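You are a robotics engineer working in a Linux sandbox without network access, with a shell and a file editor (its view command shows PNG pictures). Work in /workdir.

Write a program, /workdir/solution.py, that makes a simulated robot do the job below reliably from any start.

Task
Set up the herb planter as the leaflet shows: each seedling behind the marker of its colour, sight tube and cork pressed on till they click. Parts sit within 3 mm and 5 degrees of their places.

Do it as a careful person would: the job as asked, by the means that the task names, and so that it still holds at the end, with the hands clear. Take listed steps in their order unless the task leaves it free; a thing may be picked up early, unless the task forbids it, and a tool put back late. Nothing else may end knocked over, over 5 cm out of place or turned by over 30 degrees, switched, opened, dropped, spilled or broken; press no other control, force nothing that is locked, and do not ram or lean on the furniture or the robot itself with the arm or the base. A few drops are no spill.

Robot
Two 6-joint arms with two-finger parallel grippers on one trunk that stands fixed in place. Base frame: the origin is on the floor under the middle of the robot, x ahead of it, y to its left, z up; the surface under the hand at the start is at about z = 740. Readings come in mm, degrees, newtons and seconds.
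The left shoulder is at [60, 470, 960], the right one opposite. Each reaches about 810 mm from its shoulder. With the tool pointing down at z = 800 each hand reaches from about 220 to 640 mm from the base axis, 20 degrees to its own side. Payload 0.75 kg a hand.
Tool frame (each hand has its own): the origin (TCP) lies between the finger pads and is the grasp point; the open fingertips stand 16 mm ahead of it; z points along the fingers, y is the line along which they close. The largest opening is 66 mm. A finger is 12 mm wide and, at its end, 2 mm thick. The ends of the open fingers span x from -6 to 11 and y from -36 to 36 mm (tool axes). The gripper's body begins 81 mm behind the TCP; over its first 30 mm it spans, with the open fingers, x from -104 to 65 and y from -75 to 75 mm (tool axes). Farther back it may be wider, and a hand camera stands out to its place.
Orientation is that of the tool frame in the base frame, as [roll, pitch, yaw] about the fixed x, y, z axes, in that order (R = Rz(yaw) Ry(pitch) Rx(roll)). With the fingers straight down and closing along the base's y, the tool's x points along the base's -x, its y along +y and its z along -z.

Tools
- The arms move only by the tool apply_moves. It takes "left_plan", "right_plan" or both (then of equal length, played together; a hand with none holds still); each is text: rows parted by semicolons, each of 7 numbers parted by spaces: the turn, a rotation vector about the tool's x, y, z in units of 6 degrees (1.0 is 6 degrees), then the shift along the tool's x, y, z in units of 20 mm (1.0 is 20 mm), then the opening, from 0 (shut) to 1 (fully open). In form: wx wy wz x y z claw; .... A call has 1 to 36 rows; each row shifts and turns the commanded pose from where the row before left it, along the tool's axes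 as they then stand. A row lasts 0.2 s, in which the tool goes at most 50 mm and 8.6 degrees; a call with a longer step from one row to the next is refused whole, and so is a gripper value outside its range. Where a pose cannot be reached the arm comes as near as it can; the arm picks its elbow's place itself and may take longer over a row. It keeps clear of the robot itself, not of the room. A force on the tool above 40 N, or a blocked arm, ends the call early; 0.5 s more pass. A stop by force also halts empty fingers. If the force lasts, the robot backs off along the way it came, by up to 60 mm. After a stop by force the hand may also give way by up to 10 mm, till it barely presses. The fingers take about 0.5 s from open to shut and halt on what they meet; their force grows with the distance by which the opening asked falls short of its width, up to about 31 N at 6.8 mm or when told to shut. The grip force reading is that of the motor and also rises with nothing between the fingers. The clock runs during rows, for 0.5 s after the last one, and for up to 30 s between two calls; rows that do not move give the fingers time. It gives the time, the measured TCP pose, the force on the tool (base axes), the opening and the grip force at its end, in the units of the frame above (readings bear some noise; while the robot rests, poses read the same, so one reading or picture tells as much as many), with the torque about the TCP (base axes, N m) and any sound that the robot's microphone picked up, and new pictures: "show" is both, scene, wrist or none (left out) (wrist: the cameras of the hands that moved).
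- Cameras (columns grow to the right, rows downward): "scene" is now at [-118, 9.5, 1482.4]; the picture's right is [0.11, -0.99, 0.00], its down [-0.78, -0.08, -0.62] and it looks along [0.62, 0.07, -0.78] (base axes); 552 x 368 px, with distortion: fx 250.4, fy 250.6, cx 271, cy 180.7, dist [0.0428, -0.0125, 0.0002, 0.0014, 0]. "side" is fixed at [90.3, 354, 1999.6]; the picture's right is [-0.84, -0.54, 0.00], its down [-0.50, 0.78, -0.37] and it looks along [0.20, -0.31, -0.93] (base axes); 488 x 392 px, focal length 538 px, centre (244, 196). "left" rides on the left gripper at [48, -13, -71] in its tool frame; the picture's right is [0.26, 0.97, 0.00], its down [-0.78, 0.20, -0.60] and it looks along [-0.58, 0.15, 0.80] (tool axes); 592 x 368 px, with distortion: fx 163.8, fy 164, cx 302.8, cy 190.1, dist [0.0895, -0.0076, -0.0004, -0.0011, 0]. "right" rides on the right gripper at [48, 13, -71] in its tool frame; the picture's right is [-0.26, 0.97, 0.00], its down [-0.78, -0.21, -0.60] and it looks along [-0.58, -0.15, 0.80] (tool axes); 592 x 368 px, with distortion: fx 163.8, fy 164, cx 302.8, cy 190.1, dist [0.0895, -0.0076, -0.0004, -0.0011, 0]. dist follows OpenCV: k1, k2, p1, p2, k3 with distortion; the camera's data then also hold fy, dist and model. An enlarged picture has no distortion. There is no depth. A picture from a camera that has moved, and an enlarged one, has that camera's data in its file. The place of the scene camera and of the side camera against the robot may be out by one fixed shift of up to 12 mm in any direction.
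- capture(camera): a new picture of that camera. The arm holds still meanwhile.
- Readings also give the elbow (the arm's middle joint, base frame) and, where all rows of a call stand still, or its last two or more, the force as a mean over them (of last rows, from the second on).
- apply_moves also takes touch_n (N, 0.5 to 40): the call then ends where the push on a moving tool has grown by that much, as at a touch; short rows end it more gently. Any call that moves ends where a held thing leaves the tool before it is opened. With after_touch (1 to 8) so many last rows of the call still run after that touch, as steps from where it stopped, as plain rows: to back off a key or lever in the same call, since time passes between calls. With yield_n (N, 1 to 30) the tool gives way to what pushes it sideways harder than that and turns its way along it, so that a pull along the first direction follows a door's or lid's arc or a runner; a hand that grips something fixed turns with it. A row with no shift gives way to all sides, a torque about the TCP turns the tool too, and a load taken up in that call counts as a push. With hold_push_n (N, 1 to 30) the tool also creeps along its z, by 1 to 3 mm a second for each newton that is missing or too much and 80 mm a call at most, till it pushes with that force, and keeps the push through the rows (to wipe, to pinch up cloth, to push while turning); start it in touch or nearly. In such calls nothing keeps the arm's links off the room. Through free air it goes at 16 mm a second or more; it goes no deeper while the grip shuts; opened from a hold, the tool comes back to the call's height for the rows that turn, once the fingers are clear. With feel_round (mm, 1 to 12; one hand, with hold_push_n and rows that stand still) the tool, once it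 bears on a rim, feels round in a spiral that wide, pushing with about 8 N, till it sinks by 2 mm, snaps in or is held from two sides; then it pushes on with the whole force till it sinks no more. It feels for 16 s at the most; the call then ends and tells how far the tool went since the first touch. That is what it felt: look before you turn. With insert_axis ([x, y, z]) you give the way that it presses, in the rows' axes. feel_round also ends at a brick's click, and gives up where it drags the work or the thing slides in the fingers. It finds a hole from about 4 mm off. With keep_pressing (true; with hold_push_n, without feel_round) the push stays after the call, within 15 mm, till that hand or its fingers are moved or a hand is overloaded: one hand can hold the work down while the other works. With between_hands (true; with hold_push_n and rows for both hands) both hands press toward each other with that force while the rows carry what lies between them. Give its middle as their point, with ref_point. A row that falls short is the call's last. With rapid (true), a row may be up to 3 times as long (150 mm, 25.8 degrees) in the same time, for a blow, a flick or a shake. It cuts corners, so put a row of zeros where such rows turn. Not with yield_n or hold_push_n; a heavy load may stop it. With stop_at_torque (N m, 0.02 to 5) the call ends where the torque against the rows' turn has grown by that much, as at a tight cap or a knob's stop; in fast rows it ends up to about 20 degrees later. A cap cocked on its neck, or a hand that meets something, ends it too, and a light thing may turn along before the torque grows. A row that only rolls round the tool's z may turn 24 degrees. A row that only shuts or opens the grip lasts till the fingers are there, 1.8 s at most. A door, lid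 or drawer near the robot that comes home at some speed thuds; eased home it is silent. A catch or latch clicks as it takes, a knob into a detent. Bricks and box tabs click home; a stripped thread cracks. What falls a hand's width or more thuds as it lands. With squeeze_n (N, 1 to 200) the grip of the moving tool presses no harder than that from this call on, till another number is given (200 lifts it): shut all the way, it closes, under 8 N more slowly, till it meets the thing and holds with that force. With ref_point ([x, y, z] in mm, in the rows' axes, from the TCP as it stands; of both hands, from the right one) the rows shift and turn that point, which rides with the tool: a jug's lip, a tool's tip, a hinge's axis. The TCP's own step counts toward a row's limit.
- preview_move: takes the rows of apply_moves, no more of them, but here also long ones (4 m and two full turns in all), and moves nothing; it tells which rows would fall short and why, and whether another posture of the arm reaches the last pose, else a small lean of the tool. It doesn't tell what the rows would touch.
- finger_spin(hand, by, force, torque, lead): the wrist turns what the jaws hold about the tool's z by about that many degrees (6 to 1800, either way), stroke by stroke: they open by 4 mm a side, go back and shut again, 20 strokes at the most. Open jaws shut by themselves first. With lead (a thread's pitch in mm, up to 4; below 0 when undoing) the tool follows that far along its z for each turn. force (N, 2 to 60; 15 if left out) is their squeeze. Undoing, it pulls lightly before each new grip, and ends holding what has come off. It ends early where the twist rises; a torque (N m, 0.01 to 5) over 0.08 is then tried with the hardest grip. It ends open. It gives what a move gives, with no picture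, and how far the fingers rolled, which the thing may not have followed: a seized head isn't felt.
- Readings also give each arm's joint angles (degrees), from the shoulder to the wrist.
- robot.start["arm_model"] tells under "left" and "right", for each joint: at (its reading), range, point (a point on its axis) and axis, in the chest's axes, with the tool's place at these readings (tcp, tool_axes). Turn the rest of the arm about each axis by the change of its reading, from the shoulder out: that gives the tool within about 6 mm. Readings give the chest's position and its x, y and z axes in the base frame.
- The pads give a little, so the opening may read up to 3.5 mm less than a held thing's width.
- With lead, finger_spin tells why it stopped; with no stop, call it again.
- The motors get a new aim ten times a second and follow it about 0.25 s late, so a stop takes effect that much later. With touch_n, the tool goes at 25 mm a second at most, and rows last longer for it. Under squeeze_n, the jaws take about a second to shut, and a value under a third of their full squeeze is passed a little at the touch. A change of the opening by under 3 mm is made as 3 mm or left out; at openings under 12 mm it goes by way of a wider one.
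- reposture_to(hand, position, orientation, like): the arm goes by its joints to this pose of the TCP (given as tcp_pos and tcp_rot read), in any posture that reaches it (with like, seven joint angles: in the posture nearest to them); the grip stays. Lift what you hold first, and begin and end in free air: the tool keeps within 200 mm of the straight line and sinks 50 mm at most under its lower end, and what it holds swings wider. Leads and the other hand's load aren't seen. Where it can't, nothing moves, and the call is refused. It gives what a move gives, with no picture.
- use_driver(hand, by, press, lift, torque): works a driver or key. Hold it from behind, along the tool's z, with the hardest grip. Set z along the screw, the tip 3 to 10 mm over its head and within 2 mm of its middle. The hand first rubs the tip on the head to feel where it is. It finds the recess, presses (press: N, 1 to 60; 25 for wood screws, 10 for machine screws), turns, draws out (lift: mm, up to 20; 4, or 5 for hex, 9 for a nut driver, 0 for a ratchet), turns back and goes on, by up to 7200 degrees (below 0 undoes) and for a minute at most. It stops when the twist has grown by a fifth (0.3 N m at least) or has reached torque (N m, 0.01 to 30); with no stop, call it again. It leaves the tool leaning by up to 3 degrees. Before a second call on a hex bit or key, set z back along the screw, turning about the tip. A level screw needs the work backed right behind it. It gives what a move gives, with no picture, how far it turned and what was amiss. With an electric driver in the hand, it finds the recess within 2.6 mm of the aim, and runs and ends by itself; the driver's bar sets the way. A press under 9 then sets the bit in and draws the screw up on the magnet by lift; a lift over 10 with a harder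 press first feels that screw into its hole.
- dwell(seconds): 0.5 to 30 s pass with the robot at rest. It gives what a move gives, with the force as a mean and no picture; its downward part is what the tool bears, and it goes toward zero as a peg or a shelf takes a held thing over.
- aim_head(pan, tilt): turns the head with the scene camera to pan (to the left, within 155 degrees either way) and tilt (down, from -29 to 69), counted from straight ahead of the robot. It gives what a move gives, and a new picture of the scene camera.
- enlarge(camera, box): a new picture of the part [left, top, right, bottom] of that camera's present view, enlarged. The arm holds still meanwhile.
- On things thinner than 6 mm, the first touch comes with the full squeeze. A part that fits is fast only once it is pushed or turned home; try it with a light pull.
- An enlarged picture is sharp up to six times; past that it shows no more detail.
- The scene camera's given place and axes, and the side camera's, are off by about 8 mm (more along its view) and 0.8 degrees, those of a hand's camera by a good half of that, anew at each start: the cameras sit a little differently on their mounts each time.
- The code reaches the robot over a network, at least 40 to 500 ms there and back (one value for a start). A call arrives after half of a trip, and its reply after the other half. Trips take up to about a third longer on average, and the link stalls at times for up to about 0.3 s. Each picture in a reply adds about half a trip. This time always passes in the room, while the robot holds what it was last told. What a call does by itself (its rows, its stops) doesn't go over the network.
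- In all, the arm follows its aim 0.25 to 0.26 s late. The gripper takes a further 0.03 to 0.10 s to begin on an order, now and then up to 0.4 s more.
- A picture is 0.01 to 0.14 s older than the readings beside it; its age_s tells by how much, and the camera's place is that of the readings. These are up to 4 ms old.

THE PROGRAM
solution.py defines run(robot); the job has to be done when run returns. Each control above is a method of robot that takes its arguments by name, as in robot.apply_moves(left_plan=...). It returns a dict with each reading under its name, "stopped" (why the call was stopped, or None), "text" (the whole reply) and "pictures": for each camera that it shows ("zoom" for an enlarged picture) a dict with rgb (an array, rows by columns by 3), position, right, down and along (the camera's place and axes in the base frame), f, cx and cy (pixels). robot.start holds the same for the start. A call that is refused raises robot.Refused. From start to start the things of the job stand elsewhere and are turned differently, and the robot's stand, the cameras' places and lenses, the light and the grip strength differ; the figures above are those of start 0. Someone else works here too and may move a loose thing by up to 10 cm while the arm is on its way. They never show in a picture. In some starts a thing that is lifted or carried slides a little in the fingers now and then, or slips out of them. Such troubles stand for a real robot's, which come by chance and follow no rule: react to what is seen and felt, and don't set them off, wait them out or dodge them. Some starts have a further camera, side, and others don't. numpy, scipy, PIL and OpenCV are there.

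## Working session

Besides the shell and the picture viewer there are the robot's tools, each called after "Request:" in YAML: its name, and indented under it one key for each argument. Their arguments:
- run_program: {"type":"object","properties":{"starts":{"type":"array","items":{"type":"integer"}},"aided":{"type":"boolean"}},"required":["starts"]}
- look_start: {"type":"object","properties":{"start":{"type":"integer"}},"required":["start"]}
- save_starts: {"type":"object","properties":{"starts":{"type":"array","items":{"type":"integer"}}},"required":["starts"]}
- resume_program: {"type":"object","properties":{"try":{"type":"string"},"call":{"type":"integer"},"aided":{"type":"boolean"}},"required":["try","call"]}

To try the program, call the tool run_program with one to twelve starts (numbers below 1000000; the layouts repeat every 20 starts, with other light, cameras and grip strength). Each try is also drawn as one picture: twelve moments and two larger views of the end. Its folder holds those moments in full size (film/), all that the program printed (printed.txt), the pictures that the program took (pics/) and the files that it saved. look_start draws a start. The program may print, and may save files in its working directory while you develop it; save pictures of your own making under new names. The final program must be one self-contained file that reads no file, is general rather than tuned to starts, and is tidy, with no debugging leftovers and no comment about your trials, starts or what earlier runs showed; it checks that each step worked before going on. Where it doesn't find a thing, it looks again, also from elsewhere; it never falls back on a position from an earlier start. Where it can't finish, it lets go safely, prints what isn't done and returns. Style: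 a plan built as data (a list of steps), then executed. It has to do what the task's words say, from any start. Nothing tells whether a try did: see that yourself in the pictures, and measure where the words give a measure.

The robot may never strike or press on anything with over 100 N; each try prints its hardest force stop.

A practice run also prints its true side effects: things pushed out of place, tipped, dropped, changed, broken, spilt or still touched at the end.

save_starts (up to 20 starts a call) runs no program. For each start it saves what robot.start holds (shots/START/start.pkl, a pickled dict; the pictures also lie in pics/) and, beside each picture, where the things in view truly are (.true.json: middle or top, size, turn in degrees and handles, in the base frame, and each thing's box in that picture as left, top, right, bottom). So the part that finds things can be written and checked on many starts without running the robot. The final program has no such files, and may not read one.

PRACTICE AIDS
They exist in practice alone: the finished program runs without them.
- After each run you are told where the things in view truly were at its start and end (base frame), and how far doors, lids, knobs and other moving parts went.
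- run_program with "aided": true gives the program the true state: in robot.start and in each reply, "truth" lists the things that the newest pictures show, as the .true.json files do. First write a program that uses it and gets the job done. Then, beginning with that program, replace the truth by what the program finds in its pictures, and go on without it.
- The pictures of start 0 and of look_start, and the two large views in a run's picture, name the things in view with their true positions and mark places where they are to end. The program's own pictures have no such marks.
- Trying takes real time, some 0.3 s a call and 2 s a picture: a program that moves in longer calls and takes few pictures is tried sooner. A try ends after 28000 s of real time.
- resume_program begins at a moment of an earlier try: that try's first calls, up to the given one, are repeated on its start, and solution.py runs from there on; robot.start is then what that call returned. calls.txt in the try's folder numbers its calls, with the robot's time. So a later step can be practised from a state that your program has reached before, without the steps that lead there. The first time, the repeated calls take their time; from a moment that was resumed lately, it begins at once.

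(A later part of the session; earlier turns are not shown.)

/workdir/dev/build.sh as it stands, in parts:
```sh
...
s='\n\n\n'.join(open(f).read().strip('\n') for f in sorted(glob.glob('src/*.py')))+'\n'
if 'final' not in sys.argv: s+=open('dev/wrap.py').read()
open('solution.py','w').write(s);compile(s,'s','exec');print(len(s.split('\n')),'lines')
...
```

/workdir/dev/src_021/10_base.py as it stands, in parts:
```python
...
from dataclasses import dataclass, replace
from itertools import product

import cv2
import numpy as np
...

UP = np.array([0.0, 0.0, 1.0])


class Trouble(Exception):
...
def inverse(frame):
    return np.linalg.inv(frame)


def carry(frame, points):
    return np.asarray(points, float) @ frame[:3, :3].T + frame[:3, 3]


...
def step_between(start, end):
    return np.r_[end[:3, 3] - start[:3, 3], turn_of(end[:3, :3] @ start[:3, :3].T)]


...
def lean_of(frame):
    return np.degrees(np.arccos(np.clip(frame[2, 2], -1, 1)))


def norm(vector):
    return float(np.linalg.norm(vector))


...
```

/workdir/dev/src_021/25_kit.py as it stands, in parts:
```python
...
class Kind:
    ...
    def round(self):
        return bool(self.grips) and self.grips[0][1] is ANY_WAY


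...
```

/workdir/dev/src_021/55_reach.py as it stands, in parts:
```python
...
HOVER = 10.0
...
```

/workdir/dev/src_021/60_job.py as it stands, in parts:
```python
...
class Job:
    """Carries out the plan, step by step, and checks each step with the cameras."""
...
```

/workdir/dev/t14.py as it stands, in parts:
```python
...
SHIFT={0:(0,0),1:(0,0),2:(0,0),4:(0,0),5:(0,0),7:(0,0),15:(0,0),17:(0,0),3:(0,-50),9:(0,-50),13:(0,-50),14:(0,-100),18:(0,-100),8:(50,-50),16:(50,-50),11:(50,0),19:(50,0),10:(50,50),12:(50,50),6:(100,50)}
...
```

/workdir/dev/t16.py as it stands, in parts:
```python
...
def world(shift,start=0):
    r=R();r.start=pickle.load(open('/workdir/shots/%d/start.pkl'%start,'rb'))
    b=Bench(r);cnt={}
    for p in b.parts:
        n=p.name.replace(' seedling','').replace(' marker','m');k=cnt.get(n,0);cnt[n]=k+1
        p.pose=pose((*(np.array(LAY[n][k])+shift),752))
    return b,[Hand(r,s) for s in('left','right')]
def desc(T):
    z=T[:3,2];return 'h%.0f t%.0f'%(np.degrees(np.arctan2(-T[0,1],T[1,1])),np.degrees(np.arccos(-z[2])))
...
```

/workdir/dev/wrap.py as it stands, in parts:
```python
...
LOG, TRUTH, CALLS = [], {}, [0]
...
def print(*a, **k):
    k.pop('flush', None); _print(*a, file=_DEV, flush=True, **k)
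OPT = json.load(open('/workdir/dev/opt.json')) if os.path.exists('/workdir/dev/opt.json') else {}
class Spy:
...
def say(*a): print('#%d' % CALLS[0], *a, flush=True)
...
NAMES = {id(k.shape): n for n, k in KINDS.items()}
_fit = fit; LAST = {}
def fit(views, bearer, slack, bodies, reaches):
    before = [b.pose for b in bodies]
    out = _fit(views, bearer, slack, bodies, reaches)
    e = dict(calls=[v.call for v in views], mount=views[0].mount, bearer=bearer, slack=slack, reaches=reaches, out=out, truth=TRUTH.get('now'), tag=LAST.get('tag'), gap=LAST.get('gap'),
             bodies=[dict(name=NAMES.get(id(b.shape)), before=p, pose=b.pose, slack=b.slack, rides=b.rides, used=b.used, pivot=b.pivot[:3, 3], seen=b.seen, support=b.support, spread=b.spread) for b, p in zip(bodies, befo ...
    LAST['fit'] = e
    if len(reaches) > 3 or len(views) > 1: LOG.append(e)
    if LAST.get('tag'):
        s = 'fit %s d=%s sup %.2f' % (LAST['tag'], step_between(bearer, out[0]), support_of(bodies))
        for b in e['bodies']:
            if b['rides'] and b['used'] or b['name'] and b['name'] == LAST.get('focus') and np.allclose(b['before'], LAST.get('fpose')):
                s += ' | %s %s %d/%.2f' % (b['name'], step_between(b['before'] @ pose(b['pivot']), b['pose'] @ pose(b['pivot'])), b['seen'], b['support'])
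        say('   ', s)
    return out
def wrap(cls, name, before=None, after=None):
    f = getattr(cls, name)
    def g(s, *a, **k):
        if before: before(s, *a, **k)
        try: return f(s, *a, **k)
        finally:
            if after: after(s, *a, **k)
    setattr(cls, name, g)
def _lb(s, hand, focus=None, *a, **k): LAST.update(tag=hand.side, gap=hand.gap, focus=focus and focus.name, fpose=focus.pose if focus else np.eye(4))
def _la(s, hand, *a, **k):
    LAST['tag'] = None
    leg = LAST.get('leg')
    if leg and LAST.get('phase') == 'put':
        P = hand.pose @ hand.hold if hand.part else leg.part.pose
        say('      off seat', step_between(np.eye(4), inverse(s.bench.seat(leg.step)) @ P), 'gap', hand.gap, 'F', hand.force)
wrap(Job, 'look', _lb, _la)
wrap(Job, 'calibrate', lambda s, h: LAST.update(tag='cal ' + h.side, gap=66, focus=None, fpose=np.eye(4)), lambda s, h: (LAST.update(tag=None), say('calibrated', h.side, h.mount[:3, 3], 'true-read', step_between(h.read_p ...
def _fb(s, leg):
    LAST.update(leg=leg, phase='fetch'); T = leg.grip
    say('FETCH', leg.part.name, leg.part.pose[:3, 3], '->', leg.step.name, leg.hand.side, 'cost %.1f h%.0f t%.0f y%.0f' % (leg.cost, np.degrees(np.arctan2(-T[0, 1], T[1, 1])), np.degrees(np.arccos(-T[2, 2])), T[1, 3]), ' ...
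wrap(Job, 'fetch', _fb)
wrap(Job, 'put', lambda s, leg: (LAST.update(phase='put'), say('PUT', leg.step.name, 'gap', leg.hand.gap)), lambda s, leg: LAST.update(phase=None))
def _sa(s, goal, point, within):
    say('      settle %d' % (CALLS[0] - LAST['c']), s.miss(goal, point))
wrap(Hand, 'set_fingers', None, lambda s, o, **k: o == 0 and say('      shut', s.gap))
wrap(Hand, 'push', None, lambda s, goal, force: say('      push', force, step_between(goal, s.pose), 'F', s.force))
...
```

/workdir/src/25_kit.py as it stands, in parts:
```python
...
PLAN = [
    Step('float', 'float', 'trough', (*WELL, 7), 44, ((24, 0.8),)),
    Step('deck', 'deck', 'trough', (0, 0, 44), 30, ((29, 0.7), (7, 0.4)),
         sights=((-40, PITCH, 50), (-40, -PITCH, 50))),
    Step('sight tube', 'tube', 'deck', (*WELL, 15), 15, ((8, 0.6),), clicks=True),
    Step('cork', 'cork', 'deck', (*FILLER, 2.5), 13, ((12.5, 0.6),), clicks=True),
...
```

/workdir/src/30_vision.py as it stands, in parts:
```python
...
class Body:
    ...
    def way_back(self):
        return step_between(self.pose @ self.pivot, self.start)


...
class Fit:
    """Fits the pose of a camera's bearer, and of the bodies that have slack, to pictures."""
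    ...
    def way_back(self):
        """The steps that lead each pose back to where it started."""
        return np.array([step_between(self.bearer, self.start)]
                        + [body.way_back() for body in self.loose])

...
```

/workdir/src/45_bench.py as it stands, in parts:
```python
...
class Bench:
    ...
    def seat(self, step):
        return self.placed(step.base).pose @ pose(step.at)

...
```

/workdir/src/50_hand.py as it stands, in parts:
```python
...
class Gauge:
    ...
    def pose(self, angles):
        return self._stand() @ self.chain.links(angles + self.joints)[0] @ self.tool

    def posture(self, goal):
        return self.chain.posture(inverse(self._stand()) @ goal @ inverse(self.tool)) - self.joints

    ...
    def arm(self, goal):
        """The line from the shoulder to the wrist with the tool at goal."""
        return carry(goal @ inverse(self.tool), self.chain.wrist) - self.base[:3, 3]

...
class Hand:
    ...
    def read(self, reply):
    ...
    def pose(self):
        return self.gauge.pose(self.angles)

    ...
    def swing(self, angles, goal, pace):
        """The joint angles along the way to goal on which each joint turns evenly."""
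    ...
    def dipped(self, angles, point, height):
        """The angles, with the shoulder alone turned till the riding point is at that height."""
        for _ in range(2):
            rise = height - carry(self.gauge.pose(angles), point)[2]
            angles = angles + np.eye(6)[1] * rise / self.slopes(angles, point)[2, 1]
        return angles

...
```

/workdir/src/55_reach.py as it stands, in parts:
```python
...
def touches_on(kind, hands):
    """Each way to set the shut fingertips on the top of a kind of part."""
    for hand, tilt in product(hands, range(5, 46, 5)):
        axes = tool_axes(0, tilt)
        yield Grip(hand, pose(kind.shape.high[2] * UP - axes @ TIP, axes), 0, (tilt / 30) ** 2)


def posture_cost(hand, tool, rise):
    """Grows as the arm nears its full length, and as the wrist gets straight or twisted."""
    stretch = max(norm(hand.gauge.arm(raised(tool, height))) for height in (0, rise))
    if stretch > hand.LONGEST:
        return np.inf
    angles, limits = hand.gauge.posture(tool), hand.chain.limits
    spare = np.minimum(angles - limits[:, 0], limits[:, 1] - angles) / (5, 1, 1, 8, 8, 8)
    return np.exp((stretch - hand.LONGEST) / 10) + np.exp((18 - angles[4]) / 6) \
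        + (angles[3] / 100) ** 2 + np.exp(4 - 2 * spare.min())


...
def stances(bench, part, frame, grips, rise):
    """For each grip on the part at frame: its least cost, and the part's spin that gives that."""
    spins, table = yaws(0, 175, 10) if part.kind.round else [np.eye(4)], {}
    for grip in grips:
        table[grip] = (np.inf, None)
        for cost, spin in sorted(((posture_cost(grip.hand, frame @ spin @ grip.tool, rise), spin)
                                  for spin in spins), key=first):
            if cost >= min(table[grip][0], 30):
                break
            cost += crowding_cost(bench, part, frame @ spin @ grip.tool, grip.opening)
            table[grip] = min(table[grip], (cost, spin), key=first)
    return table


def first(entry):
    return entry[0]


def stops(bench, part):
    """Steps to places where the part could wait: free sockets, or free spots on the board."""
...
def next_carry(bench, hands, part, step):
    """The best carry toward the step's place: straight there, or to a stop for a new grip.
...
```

```bash
cd /workdir; python3 - <<'P'
s=open('dev/wrap.py').read()
i=s.index("_fit = fit; LAST")
s=s[:i]+'''LAST = {}
_frun = Fit.run
def _fr(s, views, reaches):
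    before, b0 = [b.pose for b in s.bodies], s.bearer
    _frun(s, views, reaches)
    e = dict(calls=[v.call for v in views], mount=views[0].mount, bearer=b0, start=s.start, slack=s.slacks[0], reaches=reaches, out=(s.bearer, s.doubt), truth=TRUTH.get('now'), tag=LAST.get('tag'), gap=LAST.get('gap'),
             bodies=[dict(name=NAMES.get(id(b.shape)), before=p, start=b.start, pose=b.pose, slack=b.slack, rides=b.rides, used=b.used, pivot=b.pivot[:3, 3], seen=b.seen, support=b.support) for b, p in zip(s.bodies, before)])
    if reaches in ((2, 2), (30, 10, 5, 3)) or len(views) > 1: LOG.append(e)
    if LAST.get('tag'):
        if reaches not in ((2, 2), (30, 10, 5, 3)):
            LAST['n'] = LAST.get('n', 0) + 1
            return s
        t = 'fit%d %s d=%s %.2f' % (LAST.pop('n', 0), LAST['tag'], step_between(s.start, s.bearer), s.support)
        for b, q in zip(s.bodies, e['bodies']):
            if b.rides and b.used or q['name'] and q['name'] == LAST.get('focus') and np.allclose(b.start, LAST.get('fpose')):
                t += ' | %s %s %d/%.2f' % (q['name'], -b.way_back(), b.seen, b.support)
            elif q['name'] and b.seen > 20 and b.support < 0.35: t += ' | ?%s %d/%.2f' % (q['name'], b.seen, b.support)
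        say('   ', t)
    return s
Fit.run = _fr
def wrap(cls, name, before=None, after=None):
    f = getattr(cls, name)
    def g(s, *a, **k):
        if before: before(s, *a, **k)
        try: return f(s, *a, **k)
        finally:
            if after: after(s, *a, **k)
    setattr(cls, name, g)
def _lb(s, hand, focus=None, *a, **k): LAST.update(tag=hand.side, gap=hand.gap, focus=focus and focus.name, fpose=focus.pose if focus else np.eye(4))
def _la(s, hand, *a, **k):
    LAST['tag'] = None
    if LAST.get('put'):
        part, step, spin = LAST['put']
        P = hand.pose @ hand.hold if hand.part else part.pose
        if P is not None: say('      off', step_between(spin, inverse(s.bench.seat(step)) @ P), 'gap', hand.gap, 'F', hand.force)
wrap(Job, 'look', _lb, _la)
wrap(Job, 'calibrate', lambda s, h: LAST.update(tag='cal ' + h.side, gap=60, focus=None, fpose=np.eye(4)), lambda s, h: (LAST.update(tag=None), say('calibrated', h.side, h.mount[:3, 3], LAST.get('sharp'), 'true-read', step_between(h.read_pose, h.pose))))
_fm = find_mount
def find_mount(*a):
    r = _fm(*a); LAST['sharp'] = '%.2f' % r[1]; return r
def _desc(T): return 'h%.0f t%.0f' % (np.degrees(np.arctan2(-T[0, 1], T[1, 1])), np.degrees(np.arccos(-T[2, 2])))
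wrap(Job, 'fetch', lambda s, part, grip: say('FETCH', part.name, part.pose[:3, 3], 'lean %.0f' % lean_of(part.pose), grip.hand.side, _desc(part.pose @ grip.tool), 't', s.robot.t))
wrap(Job, 'put', lambda s, h, step, spin: (LAST.update(put=(h.part, step, spin)), say('PUT', step.name, step.at if step.name == 'stop' else '', 'gap', h.gap, _desc(s.bench.seat(step) @ spin @ inverse(h.hold)))), lambda s, *a: LAST.update(put=None))
wrap(Job, 'press', lambda s, part: say('PRESS', part.name))
def _lu(s, goal, point, within):
    lv = carry(goal, point)[2]
    say('      line_up %d' % (CALLS[0] - LAST['c']), step_between(goal @ pose(point), s.gauge.pose(s.dipped(s.angles, point, lv)) @ pose(point)), 'up %.1f' % (carry(s.pose, point)[2] - lv)); LAST['goal'] = goal
wrap(Hand, 'line_up', lambda s, *a: LAST.update(c=CALLS[0]), _lu)
wrap(Hand, 'sink', lambda s, *a: LAST.update(c=CALLS[0]), lambda s, point, h: say('      sink %d' % (CALLS[0] - LAST['c']), step_between(LAST['goal'] @ pose(point), s.pose @ pose(point)), 'F', s.force))
wrap(Hand, 'set_fingers', None, lambda s, o, **k: o == 0 and say('      shut', s.gap))
wrap(Hand, 'push', None, lambda s, goal, point, force: say('      push', force, step_between(goal @ pose(point), s.pose @ pose(point)), 'F', s.force))
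def _sv(s, *a):
    e = LOG[-1] if LOG else {}
    say('survey missing', [p.name for p in s.parts if p.pose is None], ' '.join('%s %.2f' % (b['name'].replace('seedling', 's').replace('marker', 'm'), b['support']) for b in e.get('bodies', ()) if b['name'] and b['support'] < 0.65))
    for q in TRUTH.get('now') or ():
        if q['tilt'] > 5: print('   TILTED', q['name'], q['centre'], q['yaw'], q['tilt'])
wrap(Bench, 'survey', None, _sv)
_run = run
def run(robot):
    t = time.time()
    if OPT.get('steps'):
        _co = Job.carry_out
        Job.carry_out = lambda s, step: _co(s, step) if PLAN.index(step) in OPT['steps'] else True
    try: _run(Spy(robot))
    except Exception: print(traceback.format_exc())
    for q in TRUTH.get('now') or (): print(q['name'], q['centre'], q['yaw'], q['tilt'], q['foot_top_z'])
    pickle.dump(LOG, open('log.pkl', 'wb'))
    say('END real %.0fs cpu %.0fs' % (time.time() - t, time.process_time()))
'''
open('dev/wrap.py','w').write(s)
P
cat > dev/t30.py <<'P'
from t16 import *
for shift in sorted(set(SHIFT.values())):
    b,H=world(shift);print('shift',shift)
    for h in H: h.angles=h.swing(h.angles,h.home,40)[-1]
    for step in PLAN:
        for k in range(3):
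            t=time.time()
            p=max([p for p in b.parts if p.name==step.kind and p.step is None],key=lambda p:p.pose[1,3])
            grip,spin,place,last=next_carry(b,H,p,step);h=grip.hand
            A,B=p.pose@spin@grip.tool,b.seat(place)@last@grip.tool
            print('  ',step.name,'->',place.name,np.array(place.at) if place is not step else '',h.side,desc(A),desc(B),'%.0f %.0f'%(norm(h.gauge.arm(A)),norm(h.gauge.arm(B))),h.gauge.posture(A).round(),h.gauge.posture(B).round(),'%.1fs'%(time.time()-t))
            p.pose=b.seat(place)
            if place is step: p.step=step;break
        if step.clicks:
            T=stances(b,p,p.pose,touches_on(p.kind,H),HOVER);g=min(T,key=lambda g:g.cost+T[g][0]);A=p.pose@T[g][1]@g.tool
            print('     press',g.hand.side,desc(A),'%.1f'%T[g][0],'%.0f'%norm(g.hand.gauge.arm(A)))
P
cd dev; python3 t30.py > /tmp/t30.txt 2>&1; head -20 /tmp/t30.txt; grep -A22 "shift (100" /tmp/t30.txt;  grep -A22 "shift (0, -100" /tmp/t30.txt; tail -3 /tmp/t30.txt
```

```text
shift (0, -100)
   float -> float  left h65 t25 h-55 t25 542 552 [ 57.  47.  64. -21.  83. 127.] [ 43.  49.  59.   7.  47. -15.] 0.8s
   deck -> deck  right h-0 t15 h-0 t15 489 567 [ 55.  41.  84. -16.  48.  65.] [ 45.  52.  52. -12.  66.  49.] 0.2s
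   sight tube -> sight tube  left h-55 t25 h-45 t25 522 553 [ 36.  46.  72.  13.  39. -28.] [45. 47. 59. -0. 49. -0.] 0.6s
     press left h-45 t20 0.4 576
   cork -> cork  right h35 t40 h-65 t40 572 536 [ 59.  62.  49. -27.  35.  41.] [ 43.  48.  67. -38.  82. 119.] 1.2s
     press right h45 t5 0.2 504
   basil pot -> basil pot  right h65 t20 h45 t20 542 559 [67. 49. 64. -1. 47.  2.] [44. 49. 56.  0. 54. -1.] 1.0s
   chives pot -> chives pot  right h65 t15 h45 t15 485 531 [63. 37. 85.  1. 42. -3.] [38. 42. 69.  2. 54. -8.] 1.4s
   parsley pot -> parsley pot  right h-65 t15 h55 t15 496 494 [ 63.  39.  82. -13.  69. 134.] [ 31.  35.  82.   8.  49. -29.] 1.2s
   parsley seedling -> parsley seedling  right h-65 t15 h55 t15 430 496 [ 59.  28. 101. -14.  60. 132.] [ 31.  34.  82.   8.  51. -28.] 1.0s
   basil seedling -> basil seedling  right h-75 t25 h45 t25 400 543 [ 56.  25. 109. -21.  64. 143.] [44. 45. 64.  1. 46. -2.] 0.8s
   chives seedling -> chives seedling  right h155 t15 h55 t15 334 535 [  28.   14.  125.   15.   51. -138.] [ 37.  42.  67.   5.  57. -20.] 0.8s
   basil marker -> basil marker  right h-0 t15 h-0 t15 449 564 [21. 31. 96. -8. 40. 27.] [ 51.  50.  53. -13.  67.  55.] 0.7s
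   chives marker -> chives marker  right h-0 t10 h-0 t10 339 525 [ 28.  14. 124.  -9.  33.  35.] [45. 41. 71. -8. 61. 48.] 0.5s
   parsley marker -> parsley marker  right h-0 t10 h-0 t10 401 479 [ 24.  23. 109.  -6.  39.  28.] [39. 32. 87. -8. 53. 43.] 0.5s
shift (0, -50)
   float -> float  left h-165 t20 h-65 t20 505 541 [  38.   39.   79.   16.   75. -133.] [ 39.  46.  65.  11.  52. -32.] 0.8s
   deck -> deck  right h-0 t10 h-0 t10 484 566 [ 52.  39.  85. -10.  49.  58.] [42. 52. 52. -7. 69. 45.] 0.2s
   sight tube -> sight tube  left h-45 t20 h-45 t20 507 537 [ 33.  43.  78.   6.  40. -16.] [41. 42. 66.  2. 52. -5.] 0.7s
shift (100, 50)
   float -> float  left h95 t25 h-25 t25 539 541 [ 35.  47.  65. -19.  85. 135.] [29. 46. 64. -3. 44.  6.] 0.6s
   deck -> deck  left h-0 t20 h-0 t20 476 572 [ 40.  39.  88. -20.  39.  54.] [ 33.  54.  49. -12.  60.  37.] 0.1s
   sight tube -> sight tube  left h-25 t25 h-25 t25 530 544 [21. 48. 69.  3. 38. -6.] [29. 45. 63. -2. 47.  5.] 0.5s
     press left h-25 t20 0.3 567
   cork -> stop [-45. -20.   0.] left h-55 t20 h-55 t20 493 546 [ 20.  41.  82.  17.  41. -47.] [ 45.  51.  62.   5.  47. -12.] 2.4s
   cork -> cork  right h85 t30 h35 t30 571 573 [ 43.  59.  49.  25.  51. -54.] [36. 55. 48. -0. 47.  1.] 0.8s
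     press right h35 t30 0.4 574
   basil pot -> basil pot  left h85 t25 h-55 t25 464 577 [ 43.  35.  92. -21.  70. 138.] [ 30.  56.  46.  13.  57. -30.] 1.0s
   chives pot -> chives pot  left h-165 t35 h-45 t35 540 578 [  31.   51.   65.   25.   90. -139.] [ 36.  58.  45.   7.  43. -13.] 0.8s
   parsley pot -> parsley pot  right h5 t40 h45 t40 573 575 [ 68.  60.  48. -42.  59.  82.] [ 38.  58.  47.   8.  36. -12.] 0.7s
   parsley seedling -> parsley seedling  right h-15 t40 h35 t40 546 575 [ 67.  53.  62. -44.  66. 101.] [40. 56. 47. -5. 37.  8.] 0.7s
   basil seedling -> basil seedling  left h-55 t30 h-55 t30 540 563 [58. 49. 65. -3. 36.  5.] [ 29.  51.  54.  17.  49. -34.] 0.8s
   chives seedling -> chives seedling  left h-65 t40 h-15 t40 569 575 [ 60.  58.  50.   7.  31. -10.] [ 43.  56.  47. -26.  43.  42.] 0.6s
   basil marker -> stop [-44.6 -70.   26. ] right h-0 t40 h-0 t40 535 580 [ 35.  50.  67. -40.  35.  63.] [ 50.  60.  44. -37.  55.  66.] 1.3s
   basil marker -> basil marker  left h-5 t55 h-5 t55 585 477 [ 55.  65.  40. -56.  49.  79.] [ 46.  42.  88. -85.  32. 110.] 0.5s
   chives marker -> chives marker  right h15 t50 h15 t50 385 589 [  44.   31.  113. -114.   24.  136.] [ 54.  66.  36. -43.  44.  61.] 0.9s
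   parsley marker -> parsley marker  right h-0 t40 h-0 t40 479 580 [ 40.  40.  87. -53.  31.  82.] [ 50.  60.  44. -37.  55.  66.] 0.5s
shift (0, -100)
   float -> float  left h65 t25 h-55 t25 542 552 [ 57.  47.  64. -21.  83. 127.] [ 43.  49.  59.   7.  47. -15.] 0.8s
   deck -> deck  right h-0 t15 h-0 t15 489 567 [ 55.  41.  84. -16.  48.  65.] [ 45.  52.  52. -12.  66.  49.] 0.2s
   sight tube -> sight tube  left h-55 t25 h-45 t25 522 553 [ 36.  46.  72.  13.  39. -28.] [45. 47. 59. -0. 49. -0.] 0.6s
     press left h-45 t20 0.4 576
   cork -> cork  right h35 t40 h-65 t40 572 536 [ 59.  62.  49. -27.  35.  41.] [ 43.  48.  67. -38.  82. 119.] 1.2s
     press right h45 t5 0.2 504
   basil pot -> basil pot  right h65 t20 h45 t20 542 559 [67. 49. 64. -1. 47.  2.] [44. 49. 56.  0. 54. -1.] 1.0s
   chives pot -> chives pot  right h65 t15 h45 t15 485 531 [63. 37. 85.  1. 42. -3.] [38. 42. 69.  2. 54. -8.] 1.4s
   parsley pot -> parsley pot  right h-65 t15 h55 t15 496 494 [ 63.  39.  82. -13.  69. 134.] [ 31.  35.  82.   8.  49. -29.] 1.2s
   parsley seedling -> parsley seedling  right h-65 t15 h55 t15 430 496 [ 59.  28. 101. -14.  60. 132.] [ 31.  34.  82.   8.  51. -28.] 1.0s
   basil seedling -> basil seedling  right h-75 t25 h45 t25 400 543 [ 56.  25. 109. -21.  64. 143.] [44. 45. 64.  1. 46. -2.] 0.8s
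   chives seedling -> chives seedling  right h155 t15 h55 t15 334 535 [  28.   14.  125.   15.   51. -138.] [ 37.  42.  67.   5.  57. -20.] 0.8s
   basil marker -> basil marker  right h-0 t15 h-0 t15 449 564 [21. 31. 96. -8. 40. 27.] [ 51.  50.  53. -13.  67.  55.] 0.7s
   chives marker -> chives marker  right h-0 t10 h-0 t10 339 525 [ 28.  14. 124.  -9.  33.  35.] [45. 41. 71. -8. 61. 48.] 0.5s
   parsley marker -> parsley marker  right h-0 t10 h-0 t10 401 479 [ 24.  23. 109.  -6.  39.  28.] [39. 32. 87. -8. 53. 43.] 0.5s
shift (0, -50)
   float -> float  left h-165 t20 h-65 t20 505 541 [  38.   39.   79.   16.   75. -133.] [ 39.  46.  65.  11.  52. -32.] 0.8s
   deck -> deck  right h-0 t10 h-0 t10 484 566 [ 52.  39.  85. -10.  49.  58.] [42. 52. 52. -7. 69. 45.] 0.2s
   sight tube -> sight tube  left h-45 t20 h-45 t20 507 537 [ 33.  43.  78.   6.  40. -16.] [41. 42. 66.  2. 52. -5.] 0.7s
     press left h-45 t15 0.2 561
   cork -> stop [ 0. 25.  0.] left h-115 t20 h-45 t20 506 552 [ 31.  43.  78.  23.  59. -97.] [55. 53. 59. -4. 48. 12.] 3.0s
   cork -> cork  right h5 t15 h35 t15 539 488 [ 54.  49.  65. -14.  56.  55.] [33. 34. 84.  1. 47. -3.] 1.4s
   basil marker -> basil marker  left h-5 t55 h-5 t55 585 477 [ 55.  65.  40. -56.  49.  79.] [ 46.  42.  88. -85.  32. 110.] 0.5s
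   chives marker -> chives marker  right h15 t50 h15 t50 385 589 [  44.   31.  113. -114.   24.  136.] [ 54.  66.  36. -43.  44.  61.] 0.9s
   parsley marker -> parsley marker  right h-0 t40 h-0 t40 479 580 [ 40.  40.  87. -53.  31.  82.] [ 50.  60.  44. -37.  55.  66.] 0.5s
```

```bash
cd /workdir; python3 - <<'P'
s=open('src/55_reach.py').read()
s=s.replace("+ (angles[3] / 100) ** 2 + np.exp(4 - 2 * spare.min())","+ (angles[3] / 100) ** 2 + (angles[5] / 150) ** 2 + np.exp(4 - 2 * spare.min())")
s=s.replace('''def first(entry):
    return entry[0]


''','')
s=s.replace("key=first","key=FIRST")
open('src/55_reach.py','w').write(s)
s=open('src/60_job.py').read().replace("key=first","key=FIRST")
open('src/60_job.py','w').write(s)
s=open('src/10_base.py').read()
s=s.replace("from itertools import product\n","from itertools import product\nfrom operator import itemgetter\n").replace("UP = np.array([0.0, 0.0, 1.0])\n","UP = np.array([0.0, 0.0, 1.0])\nFIRST = itemgetter(0)\n")
open('src/10_base.py','w').write(s)
P
echo '{"steps":[0,1,2,3,10,11,12]}' > dev/opt.json; dev/build.sh
```

```text
1837 lines
```

Request:
run_program:
  starts: [1,3]
  aided: true

```text
start 1: the program ran to its end; ended at 1089 s after 798 calls; force stops 0; side effects: planter basil marker is still touched; picture: runs/022_start1/film.png
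truly, at the start (base frame, mm): level float middle [390.0, 195.0, 785.0], turned -90.0 degrees; bamboo deck middle [394.0, -5.0, 763.0], turned -90.0 degrees; slotted plant pot middle [305.0, 190.0, 771.0], turned -90.0 degrees; basil seedling middle [305.0, -123.0, 790.0], turned -90.0 degrees; basil marker middle [530.0, -210.0, 779.0], turned -90.0 degrees; slotted plant pot middle [305.0, 107.0, 771.0], turned -90.0 degrees; chives seedling middle [305.0, -193.0, 797.0], turned -90.0 degrees; chives marker middle [390.0, -210.0, 779.0], turned -90.0 degrees; slotted plant pot middle [305.0, 24.0, 771.0], turned -90.0 degrees; parsley seedling middle [305.0, -53.0, 787.0], turned -90.0 degrees; parsley marker middle [460.0, -210.0, 779.0], turned -90.0 degrees; clear sight tube middle [535.0, 195.0, 774.0], turned -90.0 degrees; cork stopper middle [465.0, 197.0, 765.0], turned -90.0 degrees; potting board middle [430.0, -5.0, 754.0], turned -90.0 degrees; blue planter trough middle [503.0, -5.0, 777.0], turned -90.0 degrees; knurled gland nut middle [402.0, -325.0, 747.0], turned -90.0 degrees
truly, at the end (base frame, mm): level float middle [516.0, 120.0, 792.0], turned -111.0 degrees; bamboo deck middle [514.0, -3.0, 807.0], turned -91.0 degrees; slotted plant pot middle [306.0, 191.0, 771.0], turned -90.0 degrees; basil seedling middle [306.0, -122.0, 790.0], turned -90.0 degrees; basil marker middle [294.0, -414.0, 975.0], turned -101.0 degrees; slotted plant pot middle [306.0, 108.0, 771.0], turned -90.0 degrees; chives seedling middle [306.0, -192.0, 797.0], turned -90.0 degrees; chives marker middle [391.0, -209.0, 779.0], turned -90.0 degrees; slotted plant pot middle [306.0, 25.0, 771.0], turned -90.0 degrees; parsley seedling middle [306.0, -52.0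, 787.0], turned -90.0 degrees; parsley marker middle [461.0, -209.0, 779.0], turned -90.0 degrees; clear sight tube middle [516.0, 120.0, 835.0], turned -101.0 degrees; cork stopper middle [513.0, -126.0, 813.0], turned -77.0 degrees; green index cap middle [312.0, -502.0, 747.0], turned -90.0 degrees; knurled gland nut middle [333.0, -325.0, 747.0], turned -90.0 degrees; knurled gland nut middle [402.0, -325.0, 747.0], turned -90.0 degrees

start 3: the program ran to its end; ended at 838 s after 641 calls; force stops 0; side effects: none; picture: runs/022_start3/film.png
truly, at the start (base frame, mm): level float middle [390.0, 145.0, 785.0], turned -90.0 degrees; bamboo deck middle [394.0, -55.0, 763.0], turned -90.0 degrees; slotted plant pot middle [305.0, 140.0, 771.0], turned -90.0 degrees; basil seedling middle [305.0, -173.0, 790.0], turned -90.0 degrees; basil marker middle [530.0, -260.0, 779.0], turned -90.0 degrees; slotted plant pot middle [305.0, 57.0, 771.0], turned -90.0 degrees; chives seedling middle [305.0, -243.0, 797.0], turned -90.0 degrees; chives marker middle [390.0, -260.0, 779.0], turned -90.0 degrees; slotted plant pot middle [305.0, -26.0, 771.0], turned -90.0 degrees; parsley seedling middle [305.0, -103.0, 787.0], turned -90.0 degrees; parsley marker middle [460.0, -260.0, 779.0], turned -90.0 degrees; clear sight tube middle [535.0, 145.0, 774.0], turned -90.0 degrees; cork stopper middle [465.0, 147.0, 765.0], turned -90.0 degrees; potting board middle [430.0, -55.0, 754.0], turned -90.0 degrees; knurled gland nut middle [333.0, -375.0, 747.0], turned -90.0 degrees; knurled gland nut middle [402.0, -375.0, 747.0], turned -90.0 degrees
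truly, at the end (base frame, mm): level float middle [511.0, 69.0, 792.0], turned -86.0 degrees; bamboo deck middle [510.0, -54.0, 807.0], turned -90.0 degrees; slotted plant pot middle [305.0, 140.0, 771.0], turned -90.0 degrees; basil seedling middle [305.0, -173.0, 790.0], turned -90.0 degrees; basil marker middle [467.0, 16.0, 807.0], turned -90.0 degrees; slotted plant pot middle [305.0, 57.0, 771.0], turned -90.0 degrees; chives seedling middle [305.0, -243.0, 797.0], turned -90.0 degrees; chives marker middle [466.0, -55.0, 807.0], turned -90.0 degrees; slotted plant pot middle [305.0, -26.0, 771.0], turned -90.0 degrees; parsley seedling middle [305.0, -103.0, 787.0], turned -90.0 degrees; parsley marker middle [433.0, -121.0, 754.0], turned -84.0 degrees; clear sight tube middle [511.0, 69.0, 835.0], turned -101.0 degrees; cork stopper middle [510.0, -177.0, 813.0], turned -75.0 degrees; knurled gland nut middle [333.0, -375.0, 747.0], turned -90.0 degrees; knurled gland nut middle [402.0, -375.0, 747.0], turned -90.0 degrees; green index cap middle [312.0, -552.0, 747.0], turned -90.0 degrees
```

```bash
cd /workdir; W=175 dev/lg 022_start3 0 9999 | grep -v "fit[0-9] .*sup" | awk '!/fit[0-9]/ || /\?/' | head -170
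```

```text
#7 survey missing [] 
#13 calibrated left [53.1 -19 -79] 0.71 true-read [0 6.2 -0.6 2.4 -1.6 -0.7]
#20 calibrated right [51.4 16.7 -72.7] 0.67 true-read [-5.1 14.6 2.6 -1.8 -4.3 4.5]
#20 FETCH float [386.5 150.2 752] lean 0 left h-44 t15 t 48.1
#29 line_up 2 [0.8 0 0 -0.8 -0.5 0.1] up 5.4
#30 sink 1 [0.1 0.6 -1.3 -0.6 -0.3 0.1] F [-2.2 2.9 0.5]
#31 shut 6.8
#34 PUT float gap 6.8 h-45 t15
#37 off [2.4 3 52.8 -0.1 -0.8 0.5] gap 6.8 F [-5.3 4.6 0.4]
#40 off [-1.6 2.7 26.2 0.1 -0.1 -0.2] gap 6.8 F [-2.3 1.1 0.7]
#42 line_up 2 [0.3 -0.9 0 -0.2 -0.1 -0.1] up 7.1
#43 sink 1 [-0.3 -0.2 -3.7 0.2 0 -0.3] F [-5.3 3.2 1.9]
#45 off [0.3 -1.1 19.3 -0.6 -0.9 -0.4] gap 6.8 F [-5.3 3.2 1.9]
#48 off [1.7 -2.1 -2.2 0.7 0.2 -0.4] gap 6.8 F [-3.6 3.4 1.1]
#53 off [0.9 -2 -2.3 -1 -2.1 -0.2] gap 19.8 F [1.5 -0.7 -2.3]
#53 FETCH deck [393.3 -50 752] lean 0 right h0 t10 t 96.1
#61 line_up 1 [0.4 -0.2 0 0.6 0 -0.1] up 2.5
#62 sink 1 [0.7 0.1 0.8 0.8 -0.2 -0.1] F [-0.2 0.7 0.4]
#63 shut 28.4
#66 PUT deck gap 28.4 h1 t10
#70 off [-0.1 0.3 37.7 -0.3 0.4 -0.3] gap 28.4 F [0.6 0.6 1.3]
#74 off [0.5 1.5 31.8 0 -0.1 0.4] gap 28.4 F [5.5 5 -2.3]
#78 line_up 4 [-0.7 -0.1 0 0.6 0.3 -0.1] up 4.5
#80 sink 2 [0.8 0.7 -4.3 0.3 0.4 -0.1] F [-5.9 -4.5 -1.2]
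#83 off [1.2 0.7 24.3 0.3 0.4 -0.1] gap 28.4 F [-5.9 -4.5 -1.2]
#87 off [1.3 1.3 15.2 0.7 -0.1 0.1] gap 28.4 F [0.4 1 0.2]
#87 line_up 0 [-0.2 0 0 0.1 0.5 0.1] up 8.2
#90 sink 3 [0.6 0.4 -0.4 0.2 0.1 0.3] F [0.5 0.6 3.8]
#93 off [1.2 0.4 6.4 -0.2 -1.3 0.4] gap 28.4 F [0.5 0.6 3.8]
#97 off [-0.3 -0.5 7.1 0 -1.1 -0.2] gap 28.4 F [-1.4 -1.3 -2.3]
#108 line_up 11 [0.2 -0.4 0 -0.1 0.6 -0.3] up 15.5
#110 sink 2 [-0.7 -0.8 -3.2 -0.5 0.6 0.1] F [1.6 -0.7 1.2]
#113 off [-0.8 -0.9 3.3 -0.5 0.6 0] gap 28.4 F [1.6 -0.7 1.2]
#117 off [0.2 0.2 0.4 -0.2 0.4 -0.3] gap 28.4 F [5 2.9 -1.6]
#122 off [-0.9 0.2 0.7 -0.1 0 0.1] gap 41.4 F [1.6 1.2 -2.4]
#122 FETCH tube [532.1 151.8 752] lean 0 left h-35 t20 t 177.0
#129 line_up 0 [-0.9 -0.3 0 0.2 -0.1 0.1] up 7.2
#130 sink 1 [-0.8 -0.5 -1.4 0 -0.2 0.1] F [-2.6 1.7 1.3]
#131 shut 24.5
#134 PUT sight tube gap 24.5 h-44 t18
#137 off [0 1.7 29.8 -1.7 -1.2 0.2] gap 24.5 F [-0.1 -0.7 1.3]
#140 off [3.9 -1 14.2 0.8 -0.4 -0.3] gap 24.5 F [-3 2.2 -0.4]
#142 line_up 2 [-0.1 -0.4 0 1.1 0.8 -0.2] up 5.3
#145 sink 3 [1.5 -1.7 -1.4 1.2 0.6 -0.2] F [-5.4 3.3 8.4]
#147 off [0.3 -1 6.6 2.3 1.9 0] gap 24.5 F [-5.4 3.3 8.4]
#150 off [0 0.3 8.7 0.2 0.3 0] gap 24.5 F [5.2 -4.6 -1.8]
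#152 line_up 2 [-0.1 0.2 0 -0.1 0 0] up 6.6
#155 sink 3 [-0.8 -0.2 -3.4 0 0.1 0] F [-3 1.6 0]
#157 off [-0.5 -0.1 4.8 -0.6 -1.1 -0.2] gap 24.5 F [-3 1.6 0]
#160 off [0 -0.8 3.5 0.5 0.2 0.1] gap 24.5 F [-7.7 6.3 3.6]
#161 push 6 [0.2 -0.5 -0.7 0.2 -0.3 0.1] F [2.7 -2.1 10.4]
#163 off [-0.3 -0.5 3 0 -0.8 0] gap 24.5 F [2.7 -2.1 10.4]
#168 off [-1.7 -0.3 4.1 -0.2 -1.4 -0.2] gap 37.4 F [0.2 -0.7 -2.9]
#168 PRESS tube
#171 line_up 0 [-0.2 0.2 0 0 0.3 0] up 7.9
#174 sink 3 [1 -0.3 3.5 -0.1 -0.2 0] F [-5.4 4.9 5.3]
#175 push 8 [0.7 -0.3 3 -0.1 -0.2 0] F [3.3 -2.1 16.2]
 #176 ['heard: snap']
#176 push 13 [0.3 0.5 2.1 0 -0.1 0] F [5.7 -5.6 19.5]
#178 FETCH cork [462.2 153 752] lean 0 left h-45 t15 t 253.7
#185 line_up 1 [1 0.3 0 0.7 -0.4 -0.3] up 6.8
#186 sink 1 [0.1 0.3 -0.9 0.5 -0.2 -0.4] F [1 -1 2.1]
#187 shut 30.6
#190 PUT stop (np.float64(0.0), np.float64(25.0), np.float64(0.0)) gap 30.6 h-45 t17
#193 off [0 1.8 15.9 0.3 -0.1 -0.4] gap 30.6 F [1.6 -0.5 1.8]
#196 off [0.8 1.3 -0.1 -0.2 -0.3 0.4] gap 30.6 F [-3.4 4.4 2.9]
#201 off [1.4 1.2 0.2 2.2 1.5 0.4] gap 43.6 F [0.7 -0.1 -2.2]
#201 FETCH cork [429.7 -23.3 752] lean 0 right h21 t15 t 286.9
#211 line_up 3 [0.6 -0.1 0 -0.4 -0.1 -0.3] up 3.0
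#212 sink 1 [-1.4 -2.6 -4.3 -0.8 0.1 -0.2] F [0.8 0.7 1.8]
#213 shut 30.2
#216 PUT stop (np.float64(0.0), np.float64(-20.0), np.float64(0.0)) gap 30.2 h46 t17
#219 off [-0.7 0 18.7 0.5 0.5 -0.3] gap 30.2 F [-0.4 0.6 1.7]
#222 off [-0.9 -1.3 0.6 -0.3 0.4 0] gap 30.2 F [-2.2 -2.9 7.1]
#227 off [-0.6 -1.5 -0.7 -2.3 1.6 0] gap 43.6 F [0.2 0 -2.6]
#227 FETCH cork [428.1 -71.1 752] lean 0 right h40 t15 t 328.7
#234 line_up 1 [-0.5 0.1 0 -0.1 -0.4 0.4] up 4.3
#235 sink 1 [-0.5 0.7 -1.2 -0.1 -0.2 0.2] F [-2.9 -3.2 1.9]
#236 shut 30.2
#239 PUT cork gap 30.2 h25 t15
#242 off [0.3 1.9 24.7 0.5 2.2 -1.6] gap 30.2 F [0.9 -0.3 2.1]
#245 off [-0.2 2 15.9 0.9 0.2 -0.4] gap 30.2 F [5.6 3.3 -2.2]
#248 line_up 3 [0.4 0.3 0 0.3 -0.3 0] up 4.3
#251 sink 3 [2 1 0.2 0.2 -0.3 -0.1] F [-6.6 -4.1 8.9]
#253 off [2.1 1.2 12.5 0.5 -0.3 -0.2] gap 30.2 F [-6.6 -4.1 8.9]
#256 off [1.2 -0.4 17.7 0.1 -0.4 -0.1] gap 30.2 F [4.3 3.1 -2.9]
#260 line_up 4 [0 0.2 0 0.1 -0.1 0.2] up 6.4
#263 sink 3 [-0.8 -0.4 -7 -0.2 0.4 0.1] F [-4.4 -1.8 1]
#265 off [-1.5 -0.3 6 -0.2 1 -0.1] gap 30.2 F [-4.4 -1.8 1]
#268 off [-0.8 0.4 2.9 -1.1 2.2 -0.1] gap 30.2 F [-2.5 -2.8 10.7]
#269 push 6 [-0.8 0.6 0 0 0.5 -0.2] F [3.7 3.2 10.2]
#271 off [-1.3 0.4 2.9 0.1 0.9 -0.4] gap 30.2 F [3.7 3.2 10.2]
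#276 off [-1.3 -0.1 2.5 -1 2.9 -0.2] gap 43.2 F [1.2 1 -2.3]
#276 PRESS cork
#282 line_up 3 [0.7 -0.4 0 -0.3 -0.1 0.2] up 6.8
#285 sink 3 [3.3 1.2 3.4 0 -0.8 0.3] F [-6.9 -3.5 8.1]
#286 push 8 [2.9 0.7 3.2 0.3 -0.9 0] F [5.6 3.5 15.9]
#287 push 13 [2.3 0 2.5 0.3 -0.9 0] F [1.7 1.2 17.8]
 #288 ['heard: snap']
#288 push 18 [1.7 -0.1 2 0.3 -0.8 0] F [4.1 1.8 22.6]
#290 FETCH basil marker [530.6 -253.8 752] lean 0 right h-0 t25 t 410.7
#297 line_up 1 [-0.6 0.7 0 -0.4 -0.3 0] up 10.1
#299 sink 2 [0.7 0.3 -2.4 -0.3 -0.6 0.2] F [-1.8 -1.9 1.6]
#300 shut 34.9
#303 PUT basil marker gap 34.9 h1 t29
#306 off [-0.7 0.3 31.3 -0.1 1.4 0] gap 34.9 F [-0.4 0.7 2]
#309 off [0.2 -0.2 18.9 -0.2 -0.9 -0.8] gap 34.9 F [4.9 6.9 -0.3]
#317 line_up 8 [0 -0.4 0 0 0 0] up 7.9
#320 sink 3 [0.5 1.2 -1 0 0.1 0.2] F [-3.1 -2.8 3.1]
#322 off [0.7 1.4 18.8 0.1 0.1 0.2] gap 34.9 F [-3.1 -2.8 3.1]
#325 off [-0.2 -0.2 22 -0.2 0.4 -0.4] gap 34.9 F [4.6 7.7 -1.8]
#332 line_up 7 [0.4 0.1 0 -0.1 -0.1 0.3] up 6.3
#335 sink 3 [-0.4 -1.4 -1 -0.4 0.2 0.5] F [1.1 2.8 6]
#337 off [-0.5 -1.2 18.5 -0.6 0.5 -0.1] gap 34.9 F [1.1 2.8 6]
#340 off [-0.4 0.5 24.8 0.5 -0.3 0.1] gap 34.9 F [4.3 6.4 -0.9]
#342 line_up 2 [0.1 0.2 0 0.3 -0.4 0.1] up 6.6
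#345 sink 3 [1 0.8 -1 0.5 -0.6 0.5] F [-1.9 -1.8 2.8]
#347 off [0.8 0.9 18.9 0.6 0.1 -0.3] gap 34.9 F [-1.9 -1.8 2.8]
#350 off [3 3.6 30.2 1 -0.6 -0.4] gap 34.9 F [2.8 4 -1.5]
#352 line_up 2 [0.1 0 0 -0.4 0 0.1] up 11.0
#355 sink 3 [-1.6 -1.1 1.4 -0.3 0.2 0.3] F [0.2 -0.1 1.6]
#357 off [-0.4 -1.3 21.5 -0.4 -0.3 0.5] gap 34.9 F [0.2 -0.1 1.6]
#360 off [1.3 -2 20.8 0 -0.1 -0.1] gap 34.9 F [1.7 1 -2.8]
#370 line_up 10 [0.4 0.3 0 -0.1 -0.2 0.2] up 13.7
#373 sink 3 [1.7 1.7 -0.2 0.1 -0.5 0.2] F [-0.3 -0.9 0.9]
#375 off [0.7 1.6 19.7 0 -0.3 0.2] gap 34.9 F [-0.3 -0.9 0.9]
#378 off [0.9 1.6 27.4 0.3 -1.1 0.6] gap 34.9 F [4.3 6.9 -1]
#386 line_up 8 [-0.4 0.2 0 0.5 -0.1 0.1] up 8.4
#389 sink 3 [-0.8 -2.2 -1.1 0.1 -0.3 0] F [-0.5 -1.1 3.9]
#391 off [-1.1 -1.8 18.6 0.1 0.2 -0.3] gap 34.9 F [-0.5 -1.1 3.9]
#394 off [0.4 3.7 30.4 0.9 -0.5 -0.2] gap 34.9 F [3.4 7.4 -1]
#398 line_up 4 [0.2 0 0 -0.7 -0.3 0.1] up 13.5
#401 sink 3 [1.9 0.4 -0.9 -0.7 -0.4 0.1] F [-3.1 -2.3 3.3]
#403 off [2 -0.9 18.8 -0.8 -0.3 0.3] gap 34.9 F [-3.1 -2.3 3.3]
#406 off [0.8 0.5 24.1 0 -0.6 0.1] gap 34.9 F [5.1 7.2 -1.4]
#416 line_up 10 [0.1 -0.3 0 0.5 -0.5 -0.2] up 3.9
#419 sink 3 [0 2.7 -1.2 0.5 -0.3 0.4] F [-4.8 -7.2 5.1]
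#421 off [0.5 3.4 19 0.8 0.3 0.1] gap 34.9 F [-4.8 -7.2 5.1]
#424 off [1.9 0.8 23 0.4 -1.3 0.3] gap 34.9 F [2.5 2.9 -2.3]
#428 line_up 4 [-0.3 -0.2 0 0.3 -0.7 -0.2] up 4.1
#431 sink 3 [1.7 2.7 -0.8 0.7 -1.1 0.1] F [0.2 -0.8 2.1]
#433 off [0.4 2.1 19 0.7 0 0] gap 34.9 F [0.2 -0.8 2.1]
#436 off [2.3 3.5 30.3 0.7 -0.3 -0.1] gap 34.9 F [5 6.3 -1.3]
#440 line_up 4 [-0.3 0 0 -0.6 0.1 0] up 10.7
#443 sink 3 [2.4 1 -1.2 -0.7 -0.1 0] F [-1 -0.2 5.3]
#445 off [3.5 -0.3 19 -0.7 -1 0.4] gap 34.9 F [-1 -0.2 5.3]
#448 off [0 -0.8 24.4 -0.2 -0.1 0.7] gap 34.9 F [4.4 7.3 -1.1]
#451 line_up 3 [0.3 0 0 0.7 0.2 -0.1] up 5.1
#454 sink 3 [1.2 0.6 -1.2 0.5 0 -0.1] F [-3.1 -6.3 1.3]
#456 off [0.4 1.6 18.8 0.9 0.1 -0.1] gap 34.9 F [-3.1 -6.3 1.3]
basil marker: the basil marker does not go into its place
#461 survey missing ['basil marker'] float 0.00
 TILTED basil marker [290.0, -403.0, 1003.0] -92.0 24
#461 PUT basil marker gap 34.9 h3 t31
#464 off [-5.4 -0.4 26.7 -0.5 -0.1 -0.3] gap 34.9 F [0.8 1.2 1]
#467 off [4 0.2 27.7 0.1 0.1 -0.3] gap 34.9 F [-3.2 -3.9 0.8]
#483 line_up 16 [-0.7 -1.2 0 -0.6 1.5 -0.1] up 3.5
#486 sink 3 [-1.1 -1.1 -1.2 -0.9 1.2 0.3] F [-1.2 -1.2 8.6]
#488 off [-0.5 -1.2 18.7 -1 0.5 -0.4] gap 34.9 F [-1.2 -1.2 8.6]
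#491 off [-1.5 -0.9 21.5 0.2 0.6 -0.1] gap 34.9 F [4.3 8.2 -1.1]
#495 line_up 4 [0 0.4 0 0 0 -0.2] up 9.8
#498 sink 3 [0.6 0.2 -1.5 -0.7 -0.2 0.5] F [-1.7 -1.6 6.4]
#500 off [0.2 -0.1 18.8 -0.7 0.4 0.6] gap 34.9 F [-1.7 -1.6 6.4]
#503 off [1.1 0.7 23.6 -0.1 -1 0.4] gap 34.9 F [4.9 7.3 -1.3]
#515 line_up 12 [-0.3 -0.2 0 0.1 -0.7 -0.2] up 6.0
#518 sink 3 [-0.1 0.1 -1.5 -0.3 -0.9 0.4] F [-4.3 -3.8 7.2]
#520 off [-0.7 0 18.7 -0.1 -0.3 0.5] gap 34.9 F [-4.3 -3.8 7.2]
#523 off [2.2 2.1 26.1 0.4 -0.7 0.2] gap 34.9 F [0.7 0.9 -1.5]
#534 line_up 11 [-0.1 0.5 0 -0.2 -0.1 0] up 10.9
#535 sink 1 [-2.5 -0.8 -3.4 -0.4 0.3 0] F [-1 -0.7 0.2]
```

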